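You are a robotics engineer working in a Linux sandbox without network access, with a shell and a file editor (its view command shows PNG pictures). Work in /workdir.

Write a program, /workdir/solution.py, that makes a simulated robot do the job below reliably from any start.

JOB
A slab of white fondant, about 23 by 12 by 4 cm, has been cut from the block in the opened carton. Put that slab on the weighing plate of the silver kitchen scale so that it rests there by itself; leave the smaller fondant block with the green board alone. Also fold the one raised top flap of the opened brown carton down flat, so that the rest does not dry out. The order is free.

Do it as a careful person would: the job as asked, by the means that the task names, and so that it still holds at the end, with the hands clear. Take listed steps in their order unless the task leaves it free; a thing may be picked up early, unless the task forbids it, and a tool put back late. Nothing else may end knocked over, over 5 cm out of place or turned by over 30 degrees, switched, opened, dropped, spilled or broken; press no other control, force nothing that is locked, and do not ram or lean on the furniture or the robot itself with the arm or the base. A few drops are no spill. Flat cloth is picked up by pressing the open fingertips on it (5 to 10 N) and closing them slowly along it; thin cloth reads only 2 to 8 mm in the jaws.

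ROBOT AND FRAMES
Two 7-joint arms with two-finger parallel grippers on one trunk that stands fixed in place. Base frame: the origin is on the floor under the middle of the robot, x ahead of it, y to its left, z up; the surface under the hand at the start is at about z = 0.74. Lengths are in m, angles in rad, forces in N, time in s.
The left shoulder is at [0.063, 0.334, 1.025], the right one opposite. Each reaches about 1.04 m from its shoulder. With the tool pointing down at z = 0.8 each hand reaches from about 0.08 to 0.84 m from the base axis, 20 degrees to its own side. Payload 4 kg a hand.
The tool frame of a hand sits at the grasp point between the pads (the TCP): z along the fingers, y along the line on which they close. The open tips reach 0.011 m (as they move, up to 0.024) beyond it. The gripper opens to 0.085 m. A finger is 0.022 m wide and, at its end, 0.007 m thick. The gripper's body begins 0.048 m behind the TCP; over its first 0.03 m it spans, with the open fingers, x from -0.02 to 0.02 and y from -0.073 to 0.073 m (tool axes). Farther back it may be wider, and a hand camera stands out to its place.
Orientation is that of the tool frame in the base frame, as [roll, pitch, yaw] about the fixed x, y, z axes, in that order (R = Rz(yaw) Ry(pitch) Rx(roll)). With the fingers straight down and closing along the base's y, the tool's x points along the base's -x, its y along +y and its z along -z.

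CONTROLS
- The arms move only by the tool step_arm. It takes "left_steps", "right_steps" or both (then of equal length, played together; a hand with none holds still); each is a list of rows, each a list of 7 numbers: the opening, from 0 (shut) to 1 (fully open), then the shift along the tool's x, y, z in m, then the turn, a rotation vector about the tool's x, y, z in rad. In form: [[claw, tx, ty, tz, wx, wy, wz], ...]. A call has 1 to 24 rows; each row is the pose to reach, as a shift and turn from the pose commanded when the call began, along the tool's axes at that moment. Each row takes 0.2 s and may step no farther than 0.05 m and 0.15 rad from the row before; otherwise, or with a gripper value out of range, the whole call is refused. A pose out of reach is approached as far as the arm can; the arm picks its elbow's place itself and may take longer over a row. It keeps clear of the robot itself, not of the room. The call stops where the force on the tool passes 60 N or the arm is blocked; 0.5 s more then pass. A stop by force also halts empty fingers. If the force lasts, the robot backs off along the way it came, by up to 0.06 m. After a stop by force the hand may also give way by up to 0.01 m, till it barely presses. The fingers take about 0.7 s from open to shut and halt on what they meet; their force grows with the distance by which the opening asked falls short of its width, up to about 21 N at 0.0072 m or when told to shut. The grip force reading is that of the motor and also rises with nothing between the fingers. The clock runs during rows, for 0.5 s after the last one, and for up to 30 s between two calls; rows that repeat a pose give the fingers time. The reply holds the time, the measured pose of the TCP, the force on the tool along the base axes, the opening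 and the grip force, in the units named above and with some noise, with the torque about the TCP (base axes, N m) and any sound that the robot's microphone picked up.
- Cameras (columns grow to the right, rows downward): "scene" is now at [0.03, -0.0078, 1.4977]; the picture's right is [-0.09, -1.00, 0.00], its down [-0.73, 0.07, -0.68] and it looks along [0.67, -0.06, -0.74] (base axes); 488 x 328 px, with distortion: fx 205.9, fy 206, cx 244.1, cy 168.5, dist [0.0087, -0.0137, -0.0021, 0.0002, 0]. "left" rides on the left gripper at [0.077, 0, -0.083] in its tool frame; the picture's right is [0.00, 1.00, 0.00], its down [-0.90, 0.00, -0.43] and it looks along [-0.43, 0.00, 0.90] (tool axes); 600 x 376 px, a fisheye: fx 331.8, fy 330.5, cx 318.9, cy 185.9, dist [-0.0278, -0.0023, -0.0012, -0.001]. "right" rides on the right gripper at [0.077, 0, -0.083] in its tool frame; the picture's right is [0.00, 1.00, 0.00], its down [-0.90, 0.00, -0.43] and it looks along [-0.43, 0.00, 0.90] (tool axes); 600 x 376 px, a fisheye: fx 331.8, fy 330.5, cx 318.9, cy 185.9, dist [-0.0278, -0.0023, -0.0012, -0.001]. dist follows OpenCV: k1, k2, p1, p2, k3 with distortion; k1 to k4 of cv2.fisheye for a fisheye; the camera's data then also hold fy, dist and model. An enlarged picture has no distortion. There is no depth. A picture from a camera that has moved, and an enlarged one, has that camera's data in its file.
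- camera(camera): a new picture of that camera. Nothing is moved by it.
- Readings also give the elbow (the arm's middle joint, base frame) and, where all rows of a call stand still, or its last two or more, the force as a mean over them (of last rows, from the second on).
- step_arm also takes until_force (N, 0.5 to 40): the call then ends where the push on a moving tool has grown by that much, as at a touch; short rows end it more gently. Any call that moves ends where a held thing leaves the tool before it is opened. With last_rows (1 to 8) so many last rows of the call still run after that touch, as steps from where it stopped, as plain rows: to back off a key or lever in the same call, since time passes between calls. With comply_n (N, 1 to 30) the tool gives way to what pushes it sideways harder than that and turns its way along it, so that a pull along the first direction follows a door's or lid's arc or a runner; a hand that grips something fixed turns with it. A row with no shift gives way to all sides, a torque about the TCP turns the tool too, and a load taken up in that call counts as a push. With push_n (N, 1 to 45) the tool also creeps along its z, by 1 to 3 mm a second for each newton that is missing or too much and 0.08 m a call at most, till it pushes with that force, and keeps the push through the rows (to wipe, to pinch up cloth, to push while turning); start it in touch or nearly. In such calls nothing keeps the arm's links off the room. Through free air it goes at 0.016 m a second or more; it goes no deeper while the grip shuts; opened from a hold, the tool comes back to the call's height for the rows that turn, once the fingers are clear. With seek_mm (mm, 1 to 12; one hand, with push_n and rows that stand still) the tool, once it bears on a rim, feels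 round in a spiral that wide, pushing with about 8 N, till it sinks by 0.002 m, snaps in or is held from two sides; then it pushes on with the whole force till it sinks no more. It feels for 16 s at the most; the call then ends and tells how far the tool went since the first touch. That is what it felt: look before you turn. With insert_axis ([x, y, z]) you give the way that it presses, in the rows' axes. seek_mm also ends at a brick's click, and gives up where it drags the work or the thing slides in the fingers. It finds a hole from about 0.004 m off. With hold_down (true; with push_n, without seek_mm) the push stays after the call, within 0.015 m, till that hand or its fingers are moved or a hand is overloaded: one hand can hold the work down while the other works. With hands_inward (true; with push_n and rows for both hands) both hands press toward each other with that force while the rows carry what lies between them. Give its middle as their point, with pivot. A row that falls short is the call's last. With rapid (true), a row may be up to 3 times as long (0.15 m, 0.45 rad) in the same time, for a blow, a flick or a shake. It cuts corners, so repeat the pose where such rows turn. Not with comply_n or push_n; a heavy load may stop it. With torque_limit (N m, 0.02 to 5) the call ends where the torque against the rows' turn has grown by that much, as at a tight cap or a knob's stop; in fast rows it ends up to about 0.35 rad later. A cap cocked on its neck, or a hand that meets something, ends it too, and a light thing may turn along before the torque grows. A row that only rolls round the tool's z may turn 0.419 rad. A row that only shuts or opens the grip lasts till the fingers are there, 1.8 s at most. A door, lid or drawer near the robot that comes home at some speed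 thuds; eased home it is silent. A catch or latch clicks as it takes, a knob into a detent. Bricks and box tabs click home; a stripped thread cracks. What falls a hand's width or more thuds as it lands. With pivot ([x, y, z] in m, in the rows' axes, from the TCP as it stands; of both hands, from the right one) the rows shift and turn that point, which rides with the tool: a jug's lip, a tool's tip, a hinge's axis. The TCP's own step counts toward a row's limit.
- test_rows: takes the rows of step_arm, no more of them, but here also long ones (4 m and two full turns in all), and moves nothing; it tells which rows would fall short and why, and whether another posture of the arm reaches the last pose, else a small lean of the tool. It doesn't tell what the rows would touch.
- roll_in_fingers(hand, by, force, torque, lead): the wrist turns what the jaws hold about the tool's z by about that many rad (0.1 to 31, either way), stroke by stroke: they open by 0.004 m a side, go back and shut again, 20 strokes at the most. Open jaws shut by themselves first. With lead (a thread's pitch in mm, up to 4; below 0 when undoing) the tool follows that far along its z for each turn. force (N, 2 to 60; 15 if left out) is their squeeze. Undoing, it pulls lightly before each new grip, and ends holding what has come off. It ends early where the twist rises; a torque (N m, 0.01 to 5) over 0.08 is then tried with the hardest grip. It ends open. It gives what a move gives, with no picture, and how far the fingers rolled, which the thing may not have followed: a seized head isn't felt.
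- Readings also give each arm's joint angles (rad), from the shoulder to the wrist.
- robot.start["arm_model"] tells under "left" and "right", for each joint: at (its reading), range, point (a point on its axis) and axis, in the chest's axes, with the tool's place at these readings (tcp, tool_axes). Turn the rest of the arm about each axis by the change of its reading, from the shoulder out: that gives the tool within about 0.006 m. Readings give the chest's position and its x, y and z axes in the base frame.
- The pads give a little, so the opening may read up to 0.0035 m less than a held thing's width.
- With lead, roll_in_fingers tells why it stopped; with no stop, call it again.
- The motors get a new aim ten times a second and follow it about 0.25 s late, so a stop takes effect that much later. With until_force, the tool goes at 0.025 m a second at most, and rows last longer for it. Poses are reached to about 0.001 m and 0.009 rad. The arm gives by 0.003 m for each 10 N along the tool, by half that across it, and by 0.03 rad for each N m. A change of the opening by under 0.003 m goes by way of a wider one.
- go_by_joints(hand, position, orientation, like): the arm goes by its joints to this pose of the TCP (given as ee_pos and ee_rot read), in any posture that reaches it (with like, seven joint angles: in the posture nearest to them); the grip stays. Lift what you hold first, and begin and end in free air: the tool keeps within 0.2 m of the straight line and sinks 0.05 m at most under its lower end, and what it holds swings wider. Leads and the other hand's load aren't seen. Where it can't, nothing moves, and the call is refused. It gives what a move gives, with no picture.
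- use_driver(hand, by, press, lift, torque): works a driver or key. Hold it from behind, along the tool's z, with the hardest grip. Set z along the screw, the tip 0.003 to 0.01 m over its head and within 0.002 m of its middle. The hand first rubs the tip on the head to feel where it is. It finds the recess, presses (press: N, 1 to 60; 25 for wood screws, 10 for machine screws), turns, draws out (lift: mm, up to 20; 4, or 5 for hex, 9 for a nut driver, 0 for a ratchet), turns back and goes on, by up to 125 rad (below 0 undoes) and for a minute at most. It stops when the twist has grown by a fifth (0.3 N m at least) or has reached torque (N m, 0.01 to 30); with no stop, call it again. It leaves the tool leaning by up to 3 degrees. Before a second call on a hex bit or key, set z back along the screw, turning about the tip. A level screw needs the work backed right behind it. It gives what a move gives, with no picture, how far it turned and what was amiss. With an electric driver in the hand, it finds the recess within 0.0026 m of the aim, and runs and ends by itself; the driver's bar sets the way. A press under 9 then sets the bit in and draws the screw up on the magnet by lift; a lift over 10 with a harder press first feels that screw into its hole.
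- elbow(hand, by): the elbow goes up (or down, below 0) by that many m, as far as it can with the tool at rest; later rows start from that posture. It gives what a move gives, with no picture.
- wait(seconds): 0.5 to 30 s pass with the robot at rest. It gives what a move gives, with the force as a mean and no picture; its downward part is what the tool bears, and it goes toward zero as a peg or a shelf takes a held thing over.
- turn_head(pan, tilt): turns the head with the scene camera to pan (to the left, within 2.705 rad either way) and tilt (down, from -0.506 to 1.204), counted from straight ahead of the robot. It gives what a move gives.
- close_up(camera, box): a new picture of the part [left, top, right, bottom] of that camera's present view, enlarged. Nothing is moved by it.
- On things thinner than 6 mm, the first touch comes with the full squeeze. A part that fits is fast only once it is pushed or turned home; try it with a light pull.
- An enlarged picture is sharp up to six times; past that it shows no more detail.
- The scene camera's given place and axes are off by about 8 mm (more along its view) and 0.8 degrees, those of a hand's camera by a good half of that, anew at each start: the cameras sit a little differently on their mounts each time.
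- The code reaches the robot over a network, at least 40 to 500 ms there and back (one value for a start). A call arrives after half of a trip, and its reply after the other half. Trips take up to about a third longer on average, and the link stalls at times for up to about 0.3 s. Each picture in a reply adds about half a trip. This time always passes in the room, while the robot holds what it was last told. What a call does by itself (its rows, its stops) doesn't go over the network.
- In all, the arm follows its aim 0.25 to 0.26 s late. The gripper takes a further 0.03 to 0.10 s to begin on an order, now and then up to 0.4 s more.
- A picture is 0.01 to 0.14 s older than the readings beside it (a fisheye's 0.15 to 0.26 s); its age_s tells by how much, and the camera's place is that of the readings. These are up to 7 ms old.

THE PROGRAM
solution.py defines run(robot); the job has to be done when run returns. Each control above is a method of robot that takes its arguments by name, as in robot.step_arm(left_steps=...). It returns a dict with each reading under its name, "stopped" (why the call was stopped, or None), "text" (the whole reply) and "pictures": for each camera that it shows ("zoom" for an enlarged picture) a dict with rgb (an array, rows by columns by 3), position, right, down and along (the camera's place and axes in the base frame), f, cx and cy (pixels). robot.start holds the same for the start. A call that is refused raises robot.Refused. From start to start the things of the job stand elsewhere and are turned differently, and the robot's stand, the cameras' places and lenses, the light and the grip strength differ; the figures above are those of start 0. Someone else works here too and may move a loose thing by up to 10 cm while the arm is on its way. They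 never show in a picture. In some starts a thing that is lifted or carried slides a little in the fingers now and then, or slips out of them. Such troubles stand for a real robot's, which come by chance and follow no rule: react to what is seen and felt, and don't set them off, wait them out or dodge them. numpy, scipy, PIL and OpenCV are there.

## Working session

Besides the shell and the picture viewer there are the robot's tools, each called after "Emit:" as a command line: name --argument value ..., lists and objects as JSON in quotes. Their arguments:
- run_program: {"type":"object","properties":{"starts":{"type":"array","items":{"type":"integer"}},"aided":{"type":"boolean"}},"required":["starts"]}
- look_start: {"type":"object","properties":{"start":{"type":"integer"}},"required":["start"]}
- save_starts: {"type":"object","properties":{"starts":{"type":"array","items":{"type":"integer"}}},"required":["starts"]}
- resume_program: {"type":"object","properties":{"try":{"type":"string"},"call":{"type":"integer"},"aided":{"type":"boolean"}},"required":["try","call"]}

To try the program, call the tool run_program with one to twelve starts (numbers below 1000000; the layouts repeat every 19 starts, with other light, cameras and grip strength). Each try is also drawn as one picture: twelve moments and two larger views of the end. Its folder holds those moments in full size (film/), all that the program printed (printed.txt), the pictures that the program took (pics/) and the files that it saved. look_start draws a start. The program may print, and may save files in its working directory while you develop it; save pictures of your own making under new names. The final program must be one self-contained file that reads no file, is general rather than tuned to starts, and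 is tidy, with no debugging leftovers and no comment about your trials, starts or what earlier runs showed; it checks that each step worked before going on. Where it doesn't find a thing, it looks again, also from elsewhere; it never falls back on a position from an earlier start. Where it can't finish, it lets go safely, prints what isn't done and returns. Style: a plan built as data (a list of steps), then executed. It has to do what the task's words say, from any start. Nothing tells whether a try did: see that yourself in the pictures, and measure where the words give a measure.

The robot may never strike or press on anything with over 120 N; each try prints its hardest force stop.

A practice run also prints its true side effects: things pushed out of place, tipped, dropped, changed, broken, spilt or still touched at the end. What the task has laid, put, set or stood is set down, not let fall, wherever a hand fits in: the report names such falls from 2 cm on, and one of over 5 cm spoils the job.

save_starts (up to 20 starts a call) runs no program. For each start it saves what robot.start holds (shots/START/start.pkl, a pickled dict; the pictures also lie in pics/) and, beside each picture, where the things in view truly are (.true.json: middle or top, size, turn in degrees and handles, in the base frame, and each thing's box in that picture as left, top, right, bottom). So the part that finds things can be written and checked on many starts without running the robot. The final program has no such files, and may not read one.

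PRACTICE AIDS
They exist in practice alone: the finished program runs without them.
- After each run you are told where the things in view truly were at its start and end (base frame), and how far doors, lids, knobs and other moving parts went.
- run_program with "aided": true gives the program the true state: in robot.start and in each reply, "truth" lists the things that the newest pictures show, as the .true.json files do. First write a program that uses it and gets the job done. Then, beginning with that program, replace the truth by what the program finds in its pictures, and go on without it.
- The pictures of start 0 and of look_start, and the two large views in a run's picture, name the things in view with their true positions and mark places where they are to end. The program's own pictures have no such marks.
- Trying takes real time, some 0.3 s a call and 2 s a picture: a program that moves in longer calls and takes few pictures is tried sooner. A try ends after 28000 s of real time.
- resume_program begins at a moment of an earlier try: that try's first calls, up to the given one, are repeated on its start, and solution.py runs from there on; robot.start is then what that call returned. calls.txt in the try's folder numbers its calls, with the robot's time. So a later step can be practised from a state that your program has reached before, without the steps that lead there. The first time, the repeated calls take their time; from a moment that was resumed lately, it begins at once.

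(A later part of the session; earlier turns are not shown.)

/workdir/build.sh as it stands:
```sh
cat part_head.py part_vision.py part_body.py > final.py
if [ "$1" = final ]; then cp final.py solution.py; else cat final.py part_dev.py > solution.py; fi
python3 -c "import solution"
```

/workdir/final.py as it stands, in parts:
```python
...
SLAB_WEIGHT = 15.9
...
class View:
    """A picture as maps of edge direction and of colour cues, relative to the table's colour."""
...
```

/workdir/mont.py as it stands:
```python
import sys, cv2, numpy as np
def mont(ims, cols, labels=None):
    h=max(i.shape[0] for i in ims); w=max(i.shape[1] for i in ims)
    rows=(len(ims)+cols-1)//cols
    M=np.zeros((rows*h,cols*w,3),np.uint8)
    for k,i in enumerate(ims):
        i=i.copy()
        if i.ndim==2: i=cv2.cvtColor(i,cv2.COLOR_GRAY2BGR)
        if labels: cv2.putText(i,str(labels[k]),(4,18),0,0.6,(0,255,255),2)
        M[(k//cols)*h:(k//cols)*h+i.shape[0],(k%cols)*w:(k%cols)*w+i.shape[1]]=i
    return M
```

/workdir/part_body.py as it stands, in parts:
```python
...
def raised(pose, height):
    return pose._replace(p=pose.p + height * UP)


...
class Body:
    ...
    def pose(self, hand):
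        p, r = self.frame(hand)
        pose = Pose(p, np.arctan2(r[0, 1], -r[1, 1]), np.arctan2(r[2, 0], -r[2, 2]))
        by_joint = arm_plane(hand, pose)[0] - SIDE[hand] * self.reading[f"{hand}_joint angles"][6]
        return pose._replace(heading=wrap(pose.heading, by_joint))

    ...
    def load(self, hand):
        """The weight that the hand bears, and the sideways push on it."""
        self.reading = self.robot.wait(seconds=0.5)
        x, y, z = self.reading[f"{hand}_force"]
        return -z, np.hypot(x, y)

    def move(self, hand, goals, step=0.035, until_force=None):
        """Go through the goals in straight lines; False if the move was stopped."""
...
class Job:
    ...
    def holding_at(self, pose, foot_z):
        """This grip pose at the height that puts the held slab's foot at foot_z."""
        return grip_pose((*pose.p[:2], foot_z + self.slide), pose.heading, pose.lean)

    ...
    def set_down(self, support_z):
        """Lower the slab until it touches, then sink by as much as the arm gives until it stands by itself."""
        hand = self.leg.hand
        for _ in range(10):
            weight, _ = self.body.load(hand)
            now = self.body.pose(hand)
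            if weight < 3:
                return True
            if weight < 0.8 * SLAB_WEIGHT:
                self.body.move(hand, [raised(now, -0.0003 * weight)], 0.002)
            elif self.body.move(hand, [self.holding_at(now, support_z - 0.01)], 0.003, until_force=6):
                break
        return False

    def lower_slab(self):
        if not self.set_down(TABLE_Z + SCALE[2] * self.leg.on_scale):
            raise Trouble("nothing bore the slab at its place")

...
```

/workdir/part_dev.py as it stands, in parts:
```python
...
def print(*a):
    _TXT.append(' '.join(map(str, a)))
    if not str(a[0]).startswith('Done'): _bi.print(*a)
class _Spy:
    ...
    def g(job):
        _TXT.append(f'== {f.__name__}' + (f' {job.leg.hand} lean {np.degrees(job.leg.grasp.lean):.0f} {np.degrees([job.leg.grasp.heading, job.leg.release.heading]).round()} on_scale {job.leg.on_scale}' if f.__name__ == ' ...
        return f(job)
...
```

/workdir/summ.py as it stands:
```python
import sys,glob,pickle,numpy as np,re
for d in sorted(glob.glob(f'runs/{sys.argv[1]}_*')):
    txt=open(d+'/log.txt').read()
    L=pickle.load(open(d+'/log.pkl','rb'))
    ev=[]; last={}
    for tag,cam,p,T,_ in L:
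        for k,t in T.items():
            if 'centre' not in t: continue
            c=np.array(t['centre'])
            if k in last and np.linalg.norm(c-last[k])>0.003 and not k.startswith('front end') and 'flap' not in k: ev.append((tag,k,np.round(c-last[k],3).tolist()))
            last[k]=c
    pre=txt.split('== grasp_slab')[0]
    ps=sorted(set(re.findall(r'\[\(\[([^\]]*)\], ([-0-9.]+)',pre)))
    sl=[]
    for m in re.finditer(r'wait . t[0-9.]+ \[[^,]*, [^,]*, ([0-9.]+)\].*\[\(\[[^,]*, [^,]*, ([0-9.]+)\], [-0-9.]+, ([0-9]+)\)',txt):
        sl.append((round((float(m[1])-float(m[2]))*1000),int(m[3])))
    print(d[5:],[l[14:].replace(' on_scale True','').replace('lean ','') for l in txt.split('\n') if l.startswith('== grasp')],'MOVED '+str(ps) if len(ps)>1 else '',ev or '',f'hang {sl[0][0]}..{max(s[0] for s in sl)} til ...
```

Emit:
run_program --starts '[102]' --aided true

```text
start 102: the program ran to its end; ended at 173 s after 72 calls; force stops 0; side effects: none; picture: runs/009_start102/film.png
truly, at the start (base frame, m): front end left fondant slab of the opened carton middle [0.453, -0.021, 0.853], turned -28.0 degrees; kitchen scale pan top [0.62, 0.25, 0.758], turned -90.0 degrees; opened carton right flap middle [0.896, -0.179, 1.037], turned to 120.0 degrees (shut 0.0, open 150.0)
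truly, at the end (base frame, m): front end left fondant slab of the opened carton middle [0.622, 0.247, 0.871], turned -90.0 degrees; kitchen scale pan top [0.62, 0.25, 0.758], turned -90.0 degrees; opened carton right flap middle [0.891, -0.092, 0.989], turned to -0.0 degrees (shut 0.0, open 150.0); wire bow middle [0.548, 0.55, 0.75], turned -90.0 degrees; taped carton front flap middle [0.854, 0.575, 0.985], turned to -0.0 degrees (shut 0.0, open 150.0); yellow-ended wooden block middle [0.719, -0.472, 0.797], turned -135.0 degrees
truly, parts that move: opened carton right flap turns from 0 (shut) to 150 (open) degrees: 120 at the start, -0 to 120 on the way, -0 at the end; taped carton front flap turns from 0 (shut) to 150 (open) degrees: -0 at the start, -0 to -0 on the way, -0 at the end; opened carton front flap turns from 0 (shut) to 150 (open) degrees: -0 at the start, -0 to -0 on the way, -0 at the end; opened carton left flap turns from 0 (shut) to 150 (open) degrees: -0 at the start, -0 to -0 on the way, -0 at the end; opened carton back flap turns from 0 (shut) to 150 (open) degrees: -0 at the start, -0 to -0 on the way, -0 at the end; opened carton torn flap turns from 0 (shut) to 150 (open) degrees: -0 at the start, -0 to -0 on the way, -0 at the end; kitchen scale tare button slides from 0 (shut) to 2 (open) mm: -0 at the start, -0 to -0 on the way, -0 at the end; taped carton right flap turns from 0 (shut) to 150 (open) degrees: -0 at the start, -0 to -0 on the way, -0 at the end
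```

```bash
cd /workdir && cat > lg.sh <<'E'
sed -n "/${2:-== reach_round}/,/${3:-NEVER}/p" runs/$1/log.txt | sed -E 's/J\[[^]]*\]//; s/stopped in (row [0-9]+).*/STOP \1/; s/ g[0-9.]+ //' | grep -vE "^ *[0-9]+ (close_up|camera)" | cut -c1-200
E
sh lg.sh 009_start102 "== reach_round" "== clear_hands"
```

```text
== reach_round_slab
 30 step l t100.0 [0.4624, -0.0191, 0.9406] F[-0.7, 0.8, 0.4] M[0.0, 0.02, 0.02] o0.0854 [([0.453, -0.021, 0.853], -28.0, 0)]  
    fit slab left [ 0.4627 -0.0216] z0.746 yaw151.4 s=0.58 half0.12
== grasp_slab left lean 0 [-28. -90.] on_scale True
 32 step l t103.0 [0.4617, -0.021, 0.9425] F[-2.2, -0.8, 2.9] M[-0.12, 0.02, -0.01] o0.0436 [([0.454, -0.019, 0.853], -28.0, 1)]  
    seat -0.8 ref 0.0 slide -0.8 true 2.4
== lift_slab
 34 step l t106.2 [0.4639, -0.0192, 0.9741] F[0.4, 0.6, -15.7] M[-0.09, -0.13, 0.0] o0.0436 [([0.457, -0.016, 0.885], -28.0, 0)]  
 35 wait l t107.5 [0.4638, -0.0192, 0.9742] F[0.2, 0.2, -15.7] M[-0.06, -0.14, -0.03] o0.0436 [([0.457, -0.016, 0.885], -28.0, 0)]  
    seat -1.5 ref -0.8 slide -0.7 true 2.1
== carry_slab
    fit scale scene [0.6026 0.2494] z0.733 yaw0.3 s=0.86 half0.12
 38 step l t114.0 [0.5137, 0.0662, 0.9766] F[0.3, 0.9, -16.3] M[-0.06, -0.08, -0.01] o0.0436 [([0.508, 0.072, 0.888], -49.0, 1)]  
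 39 wait l t115.4 [0.5139, 0.0662, 0.9765] F[0.2, -0.7, -15.8] M[-0.09, -0.07, 0.01] o0.0436 [([0.508, 0.072, 0.887], -49.0, 1)]  
    seat -0.8 ref -0.8 slide 0.0 true 2.5
    fit scale scene [0.6039 0.25  ] z0.731 yaw0.3 s=0.81 half0.12
 42 step l t121.9 [0.57, 0.1537, 0.9781] F[0.5, 0.1, -16.1] M[-0.11, -0.03, 0.03] o0.0436 [([0.566, 0.161, 0.889], -69.0, 1)]  
 43 wait l t123.1 [0.5697, 0.1532, 0.978] F[0.4, 0.1, -16.0] M[-0.1, -0.05, -0.02] o0.0436 [([0.566, 0.16, 0.889], -69.0, 1)]  
    seat 1.3 ref -0.8 slide 2.1 true 2.0
    fit scale scene [0.5979 0.2459] z0.740 yaw0.0 s=0.64 half0.12
 46 step l t129.9 [0.6216, 0.2404, 0.9759] F[0.2, 0.8, -15.6] M[-0.13, -0.01, 0.01] o0.0436 [([0.621, 0.247, 0.882], -90.0, 1)] STOP row 11
 47 wait l t131.2 [0.6215, 0.24, 0.976] F[0.1, -0.2, -16.1] M[-0.12, -0.01, 0.01] o0.0436 [([0.621, 0.247, 0.882], -90.0, 1)]  
    seat 6.2 ref -0.8 slide 7.0 true 7.0
 49 step l t133.0 [0.621, 0.2397, 0.9837] F[0.0, -0.1, -14.9] M[-0.1, -0.02, 0.01] o0.0436 [([0.621, 0.246, 0.889], -90.0, 1)]  
 50 wait l t134.3 [0.6211, 0.2397, 0.9839] F[-0.2, 1.1, -15.6] M[-0.11, -0.01, 0.03] o0.0436 [([0.621, 0.246, 0.889], -90.0, 1)]  
    seat 6.2 ref -0.8 slide 7.0 true 7.9
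    fit scale scene [0.6027 0.2494] z0.733 yaw0.3 s=0.73 half0.12
== lower_slab
 53 wait l t137.2 [0.6211, 0.2397, 0.9839] F[-0.3, 0.5, -15.6] M[-0.14, 0.02, 0.0] o0.0436 [([0.621, 0.246, 0.889], -90.0, 1)]  
 54 step l t139.8 [0.6214, 0.2403, 0.9659] F[-0.3, -0.7, -12.7] M[-0.01, -0.05, 0.02] o0.0436 [([0.621, 0.247, 0.871], -90.0, 1)] STOP row 9
 55 wait l t141.1 [0.6214, 0.2401, 0.9659] F[0.5, -0.2, -13.5] M[0.05, -0.07, -0.01] o0.0436 [([0.621, 0.247, 0.871], -90.0, 1)]  
 56 step l t142.5 [0.6208, 0.2398, 0.9657] F[0.1, 0.2, -13.0] M[0.01, -0.07, 0.04] o0.0436 [([0.621, 0.247, 0.871], -90.0, 0)] STOP row 3
 57 wait l t143.8 [0.6212, 0.2406, 0.9659] F[0.1, -0.5, -12.3] M[0.09, -0.02, -0.01] o0.0436 [([0.621, 0.248, 0.871], -90.0, 1)]  
 58 step l t145.0 [0.6213, 0.24, 0.9655] F[-0.1, -1.5, -5.7] M[0.15, -0.18, -0.03] o0.0436 [([0.621, 0.247, 0.871], -90.0, 1)]  
 59 wait l t146.3 [0.6211, 0.2401, 0.9655] F[0.8, -2.3, -4.1] M[0.13, -0.28, -0.03] o0.0436 [([0.621, 0.247, 0.871], -90.0, 1)]  
 60 step l t147.2 [0.6213, 0.2401, 0.9654] F[0.0, -2.8, -2.0] M[0.13, -0.24, -0.06] o0.0436 [([0.621, 0.247, 0.871], -90.0, 0)]  
 61 wait l t148.5 [0.6213, 0.2402, 0.9654] F[-0.6, -1.9, -3.3] M[0.19, -0.19, -0.04] o0.0436 [([0.621, 0.247, 0.871], -90.0, 0)]  
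 62 step l t149.5 [0.6214, 0.24, 0.9653] F[-0.6, -4.0, -0.7] M[0.23, -0.21, -0.08] o0.0436 [([0.621, 0.247, 0.871], -90.0, 0)]  
 63 wait l t150.8 [0.6214, 0.24, 0.9653] F[0.3, -3.3, -1.7] M[0.23, -0.16, -0.02] o0.0436 [([0.621, 0.247, 0.871], -90.0, 0)]  
== let_go
 64 step l t154.3 [0.6211, 0.2403, 0.9645] F[0.3, 0.4, -0.3] M[0.01, -0.02, -0.01] o0.0853 [([0.622, 0.247, 0.871], -90.0, 0)]  
 65 step l t156.3 [0.6211, 0.2407, 1.0272] F[0.0, 0.7, 0.1] M[0.01, -0.01, -0.02] o0.0853 [([0.622, 0.247, 0.871], -90.0, 0)]  
== clear_hands
```

```bash
cd /workdir && python3 - <<'E'
s=open('part_body.py').read()
a=s.index('        for _ in range(10):\n            weight, _ = self.body.load(hand)'); b=s.index('    def lower_slab')
s=s[:a]+'''        lowest = self.holding_at(self.body.pose(hand), support_z - 0.01)
        for _ in range(8):
            weight, _ = self.body.load(hand)
            if weight < 3:
                return True
            if weight > 0.8 * SLAB_WEIGHT and self.body.move(hand, [lowest], 0.003, until_force=6):
                break
            self.body.move(hand, [raised(self.body.pose(hand), -0.0003 * weight)], 0.002)
        return False

'''+s[b:]
open('part_body.py','w').write(s)
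s=open('summ.py').read()
s=s.replace("    print(d[5:]","    se=[(float(a),float(b)) for a,b in re.findall(r'slide ([-0-9.]+) true ([-0-9.]+)',txt.split('== lift_slab',1)[-1])]\n    print(d[5:]")
s=s.replace("if sl else '',","if sl else '',f'seen {max(a for a,b in se):.0f} err {min(a-b for a,b in se):.0f}..{max(a-b for a,b in se):.0f}' if se else '',")
open('summ.py','w').write(s)
E
sh build.sh
```

```text
(no output)
```

Emit:
run_program --starts '[112,113,114,115,116,117,118,119,120,121,122,123]' --aided true

```text
start 112: the program ran to its end; ended at 150 s after 65 calls; force stops 0; side effects: none; picture: runs/010_start112/film.png
truly, at the start (base frame, m): front end left fondant slab of the opened carton middle [0.399, -0.046, 0.853], turned -141.0 degrees; kitchen scale pan top [0.464, 0.2, 0.758], turned -90.0 degrees; opened carton right flap middle [0.946, -0.229, 1.037], turned to 120.0 degrees (shut 0.0, open 150.0); kitchen scale tare button middle [0.37, 0.145, 0.759], slid to -0.0 (shut 0.0, open 0.002)
truly, at the end (base frame, m): front end left fondant slab of the opened carton middle [0.462, 0.199, 0.871], turned -90.0 degrees; kitchen scale pan top [0.464, 0.2, 0.758], turned -90.0 degrees; opened carton right flap middle [0.941, -0.142, 0.989], turned to -0.0 degrees (shut 0.0, open 150.0); wire bow middle [0.598, 0.5, 0.75], turned -90.0 degrees
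truly, parts that move: opened carton right flap turns from 0 (shut) to 150 (open) degrees: 120 at the start, -0 to 120 on the way, -0 at the end; kitchen scale tare button slides from 0 (shut) to 2 (open) mm: -0 at the start, -0 to -0 on the way, -0 at the end; opened carton front flap turns from 0 (shut) to 150 (open) degrees: -0 at the start, -0 to -0 on the way, -0 at the end; opened carton left flap turns from 0 (shut) to 150 (open) degrees: -0 at the start, -0 to -0 on the way, -0 at the end; opened carton back flap turns from 0 (shut) to 150 (open) degrees: -0 at the start, -0 to -0 on the way, -0 at the end; opened carton torn flap turns from 0 (shut) to 150 (open) degrees: -0 at the start, -0 to -0 on the way, -0 at the end

start 113: the program ran to its end; ended at 149 s after 61 calls; force stops 0; side effects: none; picture: runs/010_start113/film.png
truly, at the start (base frame, m): front end left fondant slab of the opened carton middle [0.415, -0.069, 0.853], turned 51.0 degrees; kitchen scale pan top [0.547, 0.2, 0.758], turned -90.0 degrees; opened carton right flap middle [0.896, -0.229, 1.037], turned to 120.0 degrees (shut 0.0, open 150.0); kitchen scale tare button middle [0.453, 0.145, 0.759], slid to -0.0 (shut 0.0, open 0.002)
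truly, at the end (base frame, m): front end left fondant slab of the opened carton middle [0.552, 0.208, 0.871], turned 90.0 degrees; kitchen scale pan top [0.547, 0.2, 0.758], turned -90.0 degrees; opened carton right flap middle [0.891, -0.142, 0.989], turned to -0.0 degrees (shut 0.0, open 150.0); wire bow middle [0.548, 0.5, 0.75], turned -90.0 degrees; taped carton front flap middle [0.854, 0.525, 0.985], turned to -0.0 degrees (shut 0.0, open 150.0); yellow-ended wooden block middle [0.719, -0.522, 0.797], turned -135.0 degrees; bottom wax paper sheet middle [0.612, -0.397, 0.74]; middle wax paper sheet middle [0.613, -0.395, 0.741]; top wax paper sheet middle [0.614, -0.393, 0.741]
truly, parts that move: opened carton right flap turns from 0 (shut) to 150 (open) degrees: 120 at the start, -0 to 120 on the way, -0 at the end; kitchen scale tare button slides from 0 (shut) to 2 (open) mm: -0 at the start, -0 to -0 on the way, -0 at the end; taped carton front flap turns from 0 (shut) to 150 (open) degrees: -0 at the start, -0 to -0 on the way, -0 at the end; opened carton front flap turns from 0 (shut) to 150 (open) degrees: -0 at the start, -0 to -0 on the way, -0 at the end; opened carton left flap turns from 0 (shut) to 150 (open) degrees: -0 at the start, -0 to -0 on the way, -0 at the end; opened carton back flap turns from 0 (shut) to 150 (open) degrees: -0 at the start, -0 to -0 on the way, -0 at the end; opened carton torn flap turns from 0 (shut) to 150 (open) degrees: -0 at the start, -0 to -0 on the way, -0 at the end

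start 114: the program ran to its end; ended at 176 s after 66 calls; force stops 0; side effects: none; picture: runs/010_start114/film.png
truly, at the start (base frame, m): front end left fondant slab of the opened carton middle [0.587, -0.06, 0.853], turned -7.0 degrees; kitchen scale pan top [0.492, 0.2, 0.758], turned -90.0 degrees; opened carton right flap middle [0.946, -0.229, 1.037], turned to 120.0 degrees (shut 0.0, open 150.0); kitchen scale tare button middle [0.398, 0.145, 0.759], slid to -0.0 (shut 0.0, open 0.002); kitchen scale middle [0.474, 0.2, 0.749], turned -90.0 degrees
truly, at the end (base frame, m): front end left fondant slab of the opened carton middle [0.492, 0.198, 0.871], turned -90.0 degrees; kitchen scale pan top [0.492, 0.2, 0.758], turned -90.0 degrees; opened carton right flap middle [0.941, -0.142, 0.989], turned to -0.0 degrees (shut 0.0, open 150.0); wire bow middle [0.598, 0.5, 0.75], turned -90.0 degrees
truly, parts that move: opened carton right flap turns from 0 (shut) to 150 (open) degrees: 120 at the start, -0 to 120 on the way, -0 at the end; kitchen scale tare button slides from 0 (shut) to 2 (open) mm: -0 at the start, -0 to -0 on the way, -0 at the end; opened carton front flap turns from 0 (shut) to 150 (open) degrees: -0 at the start, -0 to -0 on the way, -0 at the end; opened carton left flap turns from 0 (shut) to 150 (open) degrees: -0 at the start, -0 to -0 on the way, -0 at the end; opened carton back flap turns from 0 (shut) to 150 (open) degrees: -0 at the start, -0 to -0 on the way, -0 at the end; opened carton torn flap turns from 0 (shut) to 150 (open) degrees: -0 at the start, -0 to -0 on the way, -0 at the end

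start 115: the program ran to its end; ended at 140 s after 64 calls; force stops 0; side effects: none; picture: runs/010_start115/film.png
truly, at the start (base frame, m): front end left fondant slab of the opened carton middle [0.383, -0.118, 0.853], turned -178.0 degrees; kitchen scale pan top [0.376, 0.15, 0.758], turned -90.0 degrees; opened carton right flap middle [0.896, -0.279, 1.037], turned to 120.0 degrees (shut 0.0, open 150.0); opened carton left flap middle [0.818, -0.069, 0.989], turned to -0.0 degrees (shut 0.0, open 150.0); opened carton front flap middle [0.788, -0.133, 0.985], turned to -0.0 degrees (shut 0.0, open 150.0); kitchen scale middle [0.358, 0.15, 0.749], turned -90.0 degrees; kitchen scale tare button middle [0.282, 0.095, 0.759], slid to -0.0 (shut 0.0, open 0.002)
truly, at the end (base frame, m): front end left fondant slab of the opened carton middle [0.367, 0.149, 0.871], turned -90.0 degrees; opened carton right flap middle [0.891, -0.192, 0.989], turned to -0.0 degrees (shut 0.0, open 150.0); wire bow middle [0.548, 0.45, 0.75], turned -90.0 degrees; taped carton front flap middle [0.854, 0.475, 0.985], turned to -0.0 degrees (shut 0.0, open 150.0); yellow-ended wooden block middle [0.719, -0.572, 0.797], turned -135.0 degrees; bottom wax paper sheet middle [0.612, -0.447, 0.74]; middle wax paper sheet middle [0.613, -0.445, 0.741]; top wax paper sheet middle [0.614, -0.443, 0.741]
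truly, parts that move: opened carton right flap turns from 0 (shut) to 150 (open) degrees: 120 at the start, -0 to 120 on the way, -0 at the end; opened carton left flap turns from 0 (shut) to 150 (open) degrees: -0 at the start, -0 to -0 on the way, -0 at the end; opened carton front flap turns from 0 (shut) to 150 (open) degrees: -0 at the start, -0 to -0 on the way, -0 at the end; kitchen scale tare button slides from 0 (shut) to 2 (open) mm: -0 at the start, -0 to -0 on the way, -0 at the end; taped carton front flap turns from 0 (shut) to 150 (open) degrees: -0 at the start, -0 to -0 on the way, -0 at the end; opened carton back flap turns from 0 (shut) to 150 (open) degrees: -0 at the start, -0 to -0 on the way, -0 at the end; opened carton torn flap turns from 0 (shut) to 150 (open) degrees: -0 at the start, -0 to -0 on the way, -0 at the end

start 116: the program ran to its end; ended at 140 s after 62 calls; force stops 0; side effects: none; picture: runs/010_start116/film.png
truly, at the start (base frame, m): front end left fondant slab of the opened carton middle [0.494, -0.048, 0.853], turned -143.0 degrees; kitchen scale pan top [0.515, 0.25, 0.758], turned -90.0 degrees; opened carton right flap middle [0.896, -0.179, 1.037], turned to 120.0 degrees (shut 0.0, open 150.0); kitchen scale tare button middle [0.421, 0.195, 0.759], slid to -0.0 (shut 0.0, open 0.002)
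truly, at the end (base frame, m): front end left fondant slab of the opened carton middle [0.511, 0.248, 0.871], turned -90.0 degrees; kitchen scale pan top [0.515, 0.25, 0.758], turned -90.0 degrees; opened carton right flap middle [0.891, -0.092, 0.989], turned to -0.0 degrees (shut 0.0, open 150.0); wire bow middle [0.548, 0.55, 0.75], turned -90.0 degrees; taped carton front flap middle [0.854, 0.575, 0.985], turned to -0.0 degrees (shut 0.0, open 150.0); yellow-ended wooden block middle [0.719, -0.472, 0.797], turned -135.0 degrees
truly, parts that move: opened carton right flap turns from 0 (shut) to 150 (open) degrees: 120 at the start, -0 to 120 on the way, -0 at the end; kitchen scale tare button slides from 0 (shut) to 2 (open) mm: -0 at the start, -0 to -0 on the way, -0 at the end; taped carton front flap turns from 0 (shut) to 150 (open) degrees: -0 at the start, -0 to -0 on the way, -0 at the end; opened carton front flap turns from 0 (shut) to 150 (open) degrees: -0 at the start, -0 to -0 on the way, -0 at the end; opened carton left flap turns from 0 (shut) to 150 (open) degrees: -0 at the start, -0 to -0 on the way, -0 at the end; opened carton back flap turns from 0 (shut) to 150 (open) degrees: -0 at the start, -0 to -0 on the way, -0 at the end; opened carton torn flap turns from 0 (shut) to 150 (open) degrees: -0 at the start, -0 to -0 on the way, -0 at the end

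start 117: the program ran to its end; ended at 143 s after 57 calls; force stops 0; side effects: none; picture: runs/010_start117/film.png
truly, at the start (base frame, m): front end left fondant slab of the opened carton middle [0.424, -0.038, 0.853], turned 35.0 degrees; kitchen scale pan top [0.393, 0.2, 0.758], turned -90.0 degrees; opened carton right flap middle [0.896, -0.229, 1.037], turned to 120.0 degrees (shut 0.0, open 150.0); kitchen scale tare button middle [0.299, 0.145, 0.759], slid to -0.0 (shut 0.0, open 0.002); kitchen scale middle [0.375, 0.2, 0.749], turned -90.0 degrees
truly, at the end (base frame, m): front end left fondant slab of the opened carton middle [0.391, 0.199, 0.871], turned 89.0 degrees; opened carton right flap middle [0.891, -0.142, 0.989], turned to -0.0 degrees (shut 0.0, open 150.0); wire bow middle [0.548, 0.5, 0.75], turned -90.0 degrees; taped carton front flap middle [0.854, 0.525, 0.985], turned to -0.0 degrees (shut 0.0, open 150.0); yellow-ended wooden block middle [0.719, -0.522, 0.797], turned -135.0 degrees; bottom wax paper sheet middle [0.612, -0.397, 0.74]; middle wax paper sheet middle [0.613, -0.395, 0.741]; top wax paper sheet middle [0.614, -0.393, 0.741]
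truly, parts that move: opened carton right flap turns from 0 (shut) to 150 (open) degrees: 120 at the start, -0 to 120 on the way, -0 at the end; kitchen scale tare button slides from 0 (shut) to 2 (open) mm: -0 at the start, -0 to -0 on the way, -0 at the end; taped carton front flap turns from 0 (shut) to 150 (open) degrees: -0 at the start, -0 to -0 on the way, -0 at the end; opened carton front flap turns from 0 (shut) to 150 (open) degrees: -0 at the start, -0 to -0 on the way, -0 at the end; opened carton left flap turns from 0 (shut) to 150 (open) degrees: -0 at the start, -0 to -0 on the way, -0 at the end; opened carton back flap turns from 0 (shut) to 150 (open) degrees: -0 at the start, -0 to -0 on the way, -0 at the end; opened carton torn flap turns from 0 (shut) to 150 (open) degrees: -0 at the start, -0 to -0 on the way, -0 at the end

start 118: the program ran to its end; ended at 229 s after 103 calls; force stops 0; side effects: none; picture: runs/010_start118/film.png
truly, at the start (base frame, m): front end left fondant slab of the opened carton middle [0.593, -0.114, 0.853], turned 78.0 degrees; kitchen scale pan top [0.677, 0.2, 0.758], turned -90.0 degrees; opened carton right flap middle [0.896, -0.229, 1.037], turned to 120.0 degrees (shut 0.0, open 150.0); opened carton front flap middle [0.788, -0.083, 0.985], turned to -0.0 degrees (shut 0.0, open 150.0)
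truly, at the end (base frame, m): front end left fondant slab of the opened carton middle [0.677, 0.206, 0.871], turned 90.0 degrees; kitchen scale pan top [0.677, 0.2, 0.758], turned -90.0 degrees; opened carton right flap middle [0.891, -0.142, 0.989], turned to -0.0 degrees (shut 0.0, open 150.0); wire bow middle [0.548, 0.5, 0.75], turned -90.0 degrees; taped carton front flap middle [0.854, 0.525, 0.985], turned to -0.0 degrees (shut 0.0, open 150.0); yellow-ended wooden block middle [0.719, -0.522, 0.797], turned -135.0 degrees; bottom wax paper sheet middle [0.612, -0.397, 0.74]; middle wax paper sheet middle [0.613, -0.395, 0.741]; top wax paper sheet middle [0.614, -0.393, 0.741]
truly, parts that move: opened carton right flap turns from 0 (shut) to 150 (open) degrees: 120 at the start, -0 to 120 on the way, -0 at the end; opened carton front flap turns from 0 (shut) to 150 (open) degrees: -0 at the start, -0 to -0 on the way, -0 at the end; taped carton front flap turns from 0 (shut) to 150 (open) degrees: -0 at the start, -0 to -0 on the way, -0 at the end; opened carton left flap turns from 0 (shut) to 150 (open) degrees: -0 at the start, -0 to -0 on the way, -0 at the end; opened carton back flap turns from 0 (shut) to 150 (open) degrees: -0 at the start, -0 to -0 on the way, -0 at the end; opened carton torn flap turns from 0 (shut) to 150 (open) degrees: -0 at the start, -0 to -0 on the way, -0 at the end; kitchen scale tare button slides from 0 (shut) to 2 (open) mm: -0 at the start, -0 to -0 on the way, -0 at the end; taped carton right flap turns from 0 (shut) to 150 (open) degrees: -0 at the start, -0 to -0 on the way, -0 at the end

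start 119: the program ran to its end; ended at 158 s after 62 calls; force stops 0; side effects: none; picture: runs/010_start119/film.png
truly, at the start (base frame, m): front end left fondant slab of the opened carton middle [0.521, -0.093, 0.853], turned 13.0 degrees; kitchen scale pan top [0.394, 0.2, 0.758], turned -90.0 degrees; opened carton right flap middle [0.896, -0.229, 1.037], turned to 120.0 degrees (shut 0.0, open 150.0); kitchen scale tare button middle [0.3, 0.145, 0.759], slid to -0.0 (shut 0.0, open 0.002)
truly, at the end (base frame, m): front end left fondant slab of the opened carton middle [0.396, 0.197, 0.871], turned 91.0 degrees; kitchen scale pan top [0.394, 0.2, 0.758], turned -90.0 degrees; opened carton right flap middle [0.891, -0.142, 0.989], turned to -0.0 degrees (shut 0.0, open 150.0); wire bow middle [0.548, 0.5, 0.75], turned -90.0 degrees; taped carton front flap middle [0.854, 0.525, 0.985], turned to -0.0 degrees (shut 0.0, open 150.0); yellow-ended wooden block middle [0.719, -0.522, 0.797], turned -135.0 degrees; bottom wax paper sheet middle [0.612, -0.397, 0.74]; middle wax paper sheet middle [0.613, -0.395, 0.741]; top wax paper sheet middle [0.614, -0.393, 0.741]
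truly, parts that move: opened carton right flap turns from 0 (shut) to 150 (open) degrees: 120 at the start, -0 to 120 on the way, -0 at the end; kitchen scale tare button slides from 0 (shut) to 2 (open) mm: -0 at the start, -0 to -0 on the way, -0 at the end; taped carton front flap turns from 0 (shut) to 150 (open) degrees: -0 at the start, -0 to -0 on the way, -0 at the end; opened carton front flap turns from 0 (shut) to 150 (open) degrees: -0 at the start, -0 to -0 on the way, -0 at the end; opened carton left flap turns from 0 (shut) to 150 (open) degrees: -0 at the start, -0 to -0 on the way, -0 at the end; opened carton back flap turns from 0 (shut) to 150 (open) degrees: -0 at the start, -0 to -0 on the way, -0 at the end; opened carton torn flap turns from 0 (shut) to 150 (open) degrees: -0 at the start, -0 to -0 on the way, -0 at the end

start 120: the program ran to its end; ended at 156 s after 60 calls; force stops 0; side effects: none; picture: runs/010_start120/film.png
truly, at the start (base frame, m): front end left fondant slab of the opened carton middle [0.431, -0.025, 0.853], turned -59.0 degrees; kitchen scale pan top [0.362, 0.25, 0.758], turned -90.0 degrees; opened carton right flap middle [0.896, -0.179, 1.037], turned to 120.0 degrees (shut 0.0, open 150.0); kitchen scale tare button middle [0.268, 0.195, 0.759], slid to -0.0 (shut 0.0, open 0.002); kitchen scale middle [0.344, 0.25, 0.749], turned -90.0 degrees
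truly, at the end (base frame, m): front end left fondant slab of the opened carton middle [0.358, 0.253, 0.871], turned -90.0 degrees; opened carton right flap middle [0.891, -0.092, 0.989], turned to -0.0 degrees (shut 0.0, open 150.0); wire bow middle [0.548, 0.55, 0.75], turned -90.0 degrees; taped carton front flap middle [0.854, 0.575, 0.985], turned to -0.0 degrees (shut 0.0, open 150.0); yellow-ended wooden block middle [0.719, -0.472, 0.797], turned -135.0 degrees
truly, parts that move: opened carton right flap turns from 0 (shut) to 150 (open) degrees: 120 at the start, -0 to 120 on the way, -0 at the end; kitchen scale tare button slides from 0 (shut) to 2 (open) mm: -0 at the start, -0 to -0 on the way, -0 at the end; taped carton front flap turns from 0 (shut) to 150 (open) degrees: -0 at the start, -0 to -0 on the way, -0 at the end; opened carton front flap turns from 0 (shut) to 150 (open) degrees: -0 at the start, -0 to -0 on the way, -0 at the end; opened carton left flap turns from 0 (shut) to 150 (open) degrees: -0 at the start, -0 to -0 on the way, -0 at the end; opened carton back flap turns from 0 (shut) to 150 (open) degrees: -0 at the start, -0 to -0 on the way, -0 at the end; opened carton torn flap turns from 0 (shut) to 150 (open) degrees: -0 at the start, -0 to -0 on the way, -0 at the end

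start 121: the program ran to its end; ended at 150 s after 61 calls; force stops 0; side effects: none; picture: runs/010_start121/film.png
truly, at the start (base frame, m): front end left fondant slab of the opened carton middle [0.453, -0.021, 0.853], turned -28.0 degrees; kitchen scale pan top [0.62, 0.25, 0.758], turned -90.0 degrees; opened carton right flap middle [0.896, -0.179, 1.037], turned to 120.0 degrees (shut 0.0, open 150.0); kitchen scale tare button middle [0.526, 0.195, 0.759], slid to -0.0 (shut 0.0, open 0.002); kitchen scale middle [0.602, 0.25, 0.749], turned -90.0 degrees
truly, at the end (base frame, m): front end left fondant slab of the opened carton middle [0.618, 0.25, 0.871], turned -89.0 degrees; kitchen scale pan top [0.62, 0.25, 0.758], turned -90.0 degrees; opened carton right flap middle [0.891, -0.092, 0.989], turned to -0.0 degrees (shut 0.0, open 150.0); wire bow middle [0.548, 0.55, 0.75], turned -90.0 degrees; taped carton front flap middle [0.854, 0.575, 0.985], turned to -0.0 degrees (shut 0.0, open 150.0); yellow-ended wooden block middle [0.719, -0.472, 0.797], turned -135.0 degrees
truly, parts that move: opened carton right flap turns from 0 (shut) to 150 (open) degrees: 120 at the start, -0 to 120 on the way, -0 at the end; kitchen scale tare button slides from 0 (shut) to 2 (open) mm: -0 at the start, -0 to -0 on the way, -0 at the end; taped carton front flap turns from 0 (shut) to 150 (open) degrees: -0 at the start, -0 to -0 on the way, -0 at the end; opened carton front flap turns from 0 (shut) to 150 (open) degrees: -0 at the start, -0 to -0 on the way, -0 at the end; opened carton left flap turns from 0 (shut) to 150 (open) degrees: -0 at the start, -0 to -0 on the way, -0 at the end; opened carton back flap turns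 from 0 (shut) to 150 (open) degrees: -0 at the start, -0 to -0 on the way, -0 at the end; opened carton torn flap turns from 0 (shut) to 150 (open) degrees: -0 at the start, -0 to -0 on the way, -0 at the end; taped carton right flap turns from 0 (shut) to 150 (open) degrees: -0 at the start, -0 to -0 on the way, -0 at the end

start 122: the program ran to its end; ended at 146 s after 70 calls; force stops 0; side effects: none; picture: runs/010_start122/film.png
truly, at the start (base frame, m): front end left fondant slab of the opened carton middle [0.409, -0.015, 0.853], turned -152.0 degrees; kitchen scale pan top [0.544, 0.25, 0.758], turned -90.0 degrees; opened carton right flap middle [0.896, -0.179, 1.037], turned to 120.0 degrees (shut 0.0, open 150.0); kitchen scale tare button middle [0.45, 0.195, 0.759], slid to -0.0 (shut 0.0, open 0.002); opened carton front flap middle [0.788, -0.033, 0.985], turned to -0.0 degrees (shut 0.0, open 150.0)
truly, at the end (base frame, m): front end left fondant slab of the opened carton middle [0.539, 0.25, 0.871], turned -89.0 degrees; kitchen scale pan top [0.544, 0.25, 0.758], turned -90.0 degrees; opened carton right flap middle [0.891, -0.092, 0.989], turned to -0.0 degrees (shut 0.0, open 150.0); wire bow middle [0.548, 0.55, 0.75], turned -90.0 degrees; taped carton front flap middle [0.854, 0.575, 0.985], turned to -0.0 degrees (shut 0.0, open 150.0); yellow-ended wooden block middle [0.719, -0.472, 0.797], turned -135.0 degrees
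truly, parts that move: opened carton right flap turns from 0 (shut) to 150 (open) degrees: 120 at the start, -0 to 120 on the way, -0 at the end; kitchen scale tare button slides from 0 (shut) to 2 (open) mm: -0 at the start, -0 to -0 on the way, -0 at the end; opened carton front flap turns from 0 (shut) to 150 (open) degrees: -0 at the start, -0 to -0 on the way, -0 at the end; taped carton front flap turns from 0 (shut) to 150 (open) degrees: -0 at the start, -0 to -0 on the way, -0 at the end; opened carton left flap turns from 0 (shut) to 150 (open) degrees: -0 at the start, -0 to -0 on the way, -0 at the end; opened carton back flap turns from 0 (shut) to 150 (open) degrees: -0 at the start, -0 to -0 on the way, -0 at the end; opened carton torn flap turns from 0 (shut) to 150 (open) degrees: -0 at the start, -0 to -0 on the way, -0 at the end

start 123: the program ran to its end; ended at 164 s after 67 calls; force stops 0; side effects: none; picture: runs/010_start123/film.png
truly, at the start (base frame, m): front end left fondant slab of the opened carton middle [0.586, -0.151, 0.853], turned -1.0 degrees; kitchen scale pan top [0.53, 0.12, 0.758], turned -90.0 degrees; opened carton right flap middle [0.946, -0.279, 1.037], turned to 120.0 degrees (shut 0.0, open 150.0); kitchen scale tare button middle [0.436, 0.065, 0.759], slid to -0.0 (shut 0.0, open 0.002); kitchen scale middle [0.512, 0.12, 0.749], turned -90.0 degrees
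truly, at the end (base frame, m): front end left fondant slab of the opened carton middle [0.526, 0.122, 0.871], turned 75.0 degrees; kitchen scale pan top [0.53, 0.12, 0.758], turned -90.0 degrees; opened carton right flap middle [0.941, -0.192, 0.989], turned to -0.0 degrees (shut 0.0, open 150.0); wire bow middle [0.598, 0.45, 0.75], turned -90.0 degrees
truly, parts that move: opened carton right flap turns from 0 (shut) to 150 (open) degrees: 120 at the start, -0 to 120 on the way, -0 at the end; kitchen scale tare button slides from 0 (shut) to 2 (open) mm: -0 at the start, -0 to -0 on the way, -0 at the end; opened carton front flap turns from 0 (shut) to 150 (open) degrees: -0 at the start, -0 to -0 on the way, -0 at the end; opened carton left flap turns from 0 (shut) to 150 (open) degrees: -0 at the start, -0 to -0 on the way, -0 at the end; opened carton back flap turns from 0 (shut) to 150 (open) degrees: -0 at the start, -0 to -0 on the way, -0 at the end; opened carton torn flap turns from 0 (shut) to 150 (open) degrees: -0 at the start, -0 to -0 on the way, -0 at the end
While seeing to it that the slab stands on the scale's plate: nothing bore the slab at its place
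```

```bash
cd /workdir && python3 summ.py 010
```

```text
010_start112 ['left 0 [38. 90.]']   hang 88..91 tilt 1 seen 4 err -1..1  
010_start113 ['left 0 [-129.  -90.]']   hang 90..90 tilt 4 seen 4 err -1..1  
010_start114 ['left 10 [ -7. -90.]']   hang 92..96 tilt 1 seen 8 err -20..3  
010_start115 ['left 0 [ 2. 90.]']   hang 89..94 tilt 1 seen 4 err -3..-2  
010_start116 ['left 0 [38. 90.]']   hang 96..96 tilt 1 seen 7 err -3..-2  
010_start117 ['left 0 [34. 89.]']   hang 90..90 tilt 1 seen 0 err -3..-3  ['thud']
010_start118 ['right 0 [79.  0.] on_scale False', 'left 0 [-0. 90.]']   hang 87..96 tilt 2 seen 7 err -2..1  
010_start119 ['right 0 [12. 90.]']   hang 87..87 tilt 1 seen 0 err -0..0  
010_start120 ['left 0 [-60. -90.]']   hang 88..89 tilt 1 seen 1 err -3..-1  
010_start121 ['left 0 [-29. -90.]']   hang 87..88 tilt 1 seen 2 err -1..2  
010_start122 ['left 0 [27. 91.]']   hang 87..94 tilt 1 seen 8 err 0..2  
010_start123 ['right 10 [-2. 76.]']   hang 91..97 tilt 1 seen 14 err -1..8 ["While seeing to it that the slab stands on the scale's plate: nothing bore the slab at its place"] 
```

```bash
cd /workdir && sh lg.sh 010_start113 "== reach_round" "== carry"; sh lg.sh 010_start114 "== grasp" "== lower" | grep -E "seat"; sh lg.sh 010_start123 "== grasp" "== withdraw" | grep -vE "wait|fit"; grep -B1 seat runs/010_start11[4]/log.txt runs/010_start123/log.txt | grep camera | cut -c1-50
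```

```text
== reach_round_slab
 29 step l t94.1 [0.4246, -0.0645, 0.9409] F[0.7, -0.3, 0.5] M[0.02, 0.02, 0.02] o0.0853 [([0.415, -0.069, 0.853], 51.0, 0)]  
    fit slab left [ 0.4238 -0.0643] z0.729 yaw51.5 s=0.53 half0.12
== grasp_slab left lean 0 [-129.  -90.] on_scale True
 31 step l t96.8 [0.4239, -0.0644, 0.9417] F[-1.9, 1.7, 0.5] M[0.03, 0.25, -0.04] o0.0436 [([0.417, -0.071, 0.853], 51.0, 1)]  
    seat 10.4 ref 0.0 slide 10.4 true 1.7
== lift_slab
 33 step l t99.8 [0.4257, -0.0654, 0.9752] F[0.5, 0.3, -16.4] M[0.11, -0.1, 0.0] o0.0436 [([0.421, -0.071, 0.886], 52.0, 2)]  
 34 wait l t100.9 [0.4252, -0.0652, 0.9755] F[0.3, -0.3, -15.5] M[0.09, -0.08, 0.03] o0.0436 [([0.421, -0.07, 0.886], 52.0, 2)]  
    seat 11.8 ref 10.4 slide 1.4 true 2.5
== carry_slab
    seat 9.0 ref 0.0 slide 9.0 true 0.5
    seat -9.9 ref 9.0 slide -18.9 true 1.1
    seat 13.2 ref 9.0 slide 4.2 true 5.3
    seat 13.2 ref 9.0 slide 4.2 true 5.0
    seat 15.3 ref 9.0 slide 6.3 true 5.2
    seat 16.7 ref 9.0 slide 7.7 true 4.5
== grasp_slab right lean 10 [-2. 76.] on_scale True
 32 step r t100.6 [0.5891, -0.15, 0.9437] F[0.4, -2.1, 0.9] M[-0.08, 0.03, 0.01] o0.0435 [([0.586, -0.15, 0.853], -1.0, 0)]  
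    seat 11.8 ref 0.0 slide 11.8 true -0.3
== lift_slab
 34 step r t104.1 [0.5893, -0.1489, 0.9801] F[-0.4, 0.3, -15.1] M[0.01, -0.05, 0.0] o0.0435 [([0.587, -0.149, 0.889], -1.0, 0)]  
    seat 11.8 ref 11.8 slide 0.0 true 0.1
== carry_slab
 38 step r t113.6 [0.5587, -0.0116, 0.9786] F[0.4, 0.6, -15.7] M[0.02, -0.02, -0.02] o0.0435 [([0.556, -0.013, 0.882], 37.0, 1)] STOP row 15
    seat 16.7 ref 11.8 slide 4.9 true 5.7
 42 step r t123.5 [0.5262, 0.1264, 0.9857] F[0.5, -0.5, -14.9] M[0.04, 0.0, 0.02] o0.0435 [([0.526, 0.124, 0.889], 76.0, 1)]  
    seat 25.8 ref 11.8 slide 14.0 true 5.7
 45 step r t126.4 [0.5269, 0.1257, 0.9938] F[0.3, 1.0, -16.7] M[0.04, 0.03, 0.0] o0.0435 [([0.526, 0.123, 0.898], 76.0, 1)]  
    seat 25.8 ref 11.8 slide 14.0 true 5.8
== lower_slab
 50 step r t133.2 [0.5267, 0.1261, 0.9681] F[0.2, 1.4, -11.5] M[-0.02, 0.06, -0.02] o0.0435 [([0.526, 0.124, 0.872], 76.0, 1)]  
While seeing to it that the slab stands on the scale's plate: nothing bore the slab at its place
== put_away_slab
 52 step r t135.7 [0.5266, 0.1272, 0.9678] F[0.0, 2.2, -6.2] M[-0.23, 0.0, -0.04] o0.0435 [([0.526, 0.124, 0.871], 76.0, 1)]  
 54 step r t137.8 [0.5265, 0.1269, 0.9679] F[0.2, 2.0, -5.1] M[-0.22, 0.05, 0.0] o0.0435 [([0.526, 0.124, 0.871], 76.0, 1)]  
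 56 step r t140.1 [0.5267, 0.1273, 0.9677] F[0.3, 3.5, -2.1] M[-0.26, 0.02, -0.01] o0.0435 [([0.526, 0.124, 0.871], 76.0, 0)]  
 58 step r t144.8 [0.5266, 0.1251, 0.9644] F[-0.3, -0.5, 0.7] M[0.05, 0.01, 0.01] o0.0852 [([0.526, 0.122, 0.871], 75.0, 0)]  
 59 step r t146.7 [0.5234, 0.1154, 1.0276] F[0.5, 0.2, 0.8] M[-0.01, -0.03, 0.05] o0.0852 [([0.526, 0.122, 0.871], 75.0, 0)]  
== withdraw
runs/010_start114/log.txt- 32 camera {'camera': 'l
runs/010_start114/log.txt- 35 camera {'camera': 'l
runs/010_start114/log.txt- 39 camera {'camera': 'l
runs/010_start114/log.txt- 42 camera {'camera': 'l
runs/010_start114/log.txt- 46 camera {'camera': 'l
runs/010_start114/log.txt- 50 camera {'camera': 'l
runs/010_start123/log.txt- 33 camera {'camera': 'r
runs/010_start123/log.txt- 36 camera {'camera': 'r
runs/010_start123/log.txt- 40 camera {'camera': 'r
runs/010_start123/log.txt- 44 camera {'camera': 'r
runs/010_start123/log.txt- 47 camera {'camera': 'r
```

```bash
cd /workdir && python3 - <<'E'
import pickle,cv2,numpy as np
from mont import mont
import final as F
ims=[];lab=[]
for r,tg in [('010_start114','32'),('010_start114','35'),('010_start114','50'),('010_start123','33'),('010_start123','40'),('010_start123','44')]:
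    for tag,cam,p,T,rd in pickle.load(open(f'runs/{r}/log.pkl','rb')):
        if tag==tg and cam!='scene' and cam!='zoom':
            ims.append(p['rgb'][:,120:520,::-1].copy()); lab.append(r[4:]+' '+tag)
            v=F.View(p); e=v.maps['edge']; m=np.dstack([np.clip(e[...,0],0,1),v.maps['white']*0.4,np.clip(-e[...,0],0,1)])
            ims.append((m[:,120:520]*255).astype(np.uint8)); lab.append('')
cv2.imwrite('view/a.png',cv2.resize(mont(ims,4,lab),None,fx=.8,fy=.8,interpolation=cv2.INTER_AREA))
E
sh lg.sh 010_start113 "== carry" "== clear" | grep -E "step"
```

```text
 37 step l t108.5 [0.4884, 0.0702, 0.9786] F[-0.5, 0.4, -15.5] M[0.13, -0.02, 0.02] o0.0436 [([0.486, 0.066, 0.889], 71.0, 4)]  
 41 step l t117.2 [0.5516, 0.2053, 0.9783] F[-0.4, 0.0, -15.9] M[0.08, -0.06, -0.01] o0.0436 [([0.551, 0.201, 0.888], 90.0, 4)]  
 46 step l t122.7 [0.5524, 0.2063, 0.9645] F[-0.1, -1.3, -14.8] M[0.0, -0.06, -0.02] o0.0436 [([0.552, 0.202, 0.874], 90.0, 4)] STOP row 8
 47 step l t123.9 [0.5521, 0.2065, 0.9643] F[-1.1, 2.8, -5.7] M[-0.08, -0.02, -0.02] o0.0436 [([0.552, 0.202, 0.874], 90.0, 4)]  
 49 step l t125.8 [0.5525, 0.2063, 0.9643] F[-2.2, 3.3, -2.6] M[-0.05, 0.05, 0.01] o0.0436 [([0.552, 0.201, 0.874], 90.0, 4)]  
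 51 step l t127.8 [0.5529, 0.2065, 0.9642] F[-0.8, 3.8, -1.2] M[-0.07, -0.06, -0.01] o0.0436 [([0.552, 0.201, 0.874], 90.0, 4)]  
 53 step l t131.8 [0.5525, 0.2065, 0.9626] F[-0.4, -0.4, 0.4] M[-0.01, 0.0, -0.03] o0.0851 [([0.552, 0.208, 0.871], 90.0, 0)]  
 54 step l t133.6 [0.552, 0.2059, 1.0252] F[0.3, 0.2, 0.1] M[-0.03, -0.05, 0.01] o0.0851 [([0.552, 0.208, 0.871], 90.0, 0)]  
```

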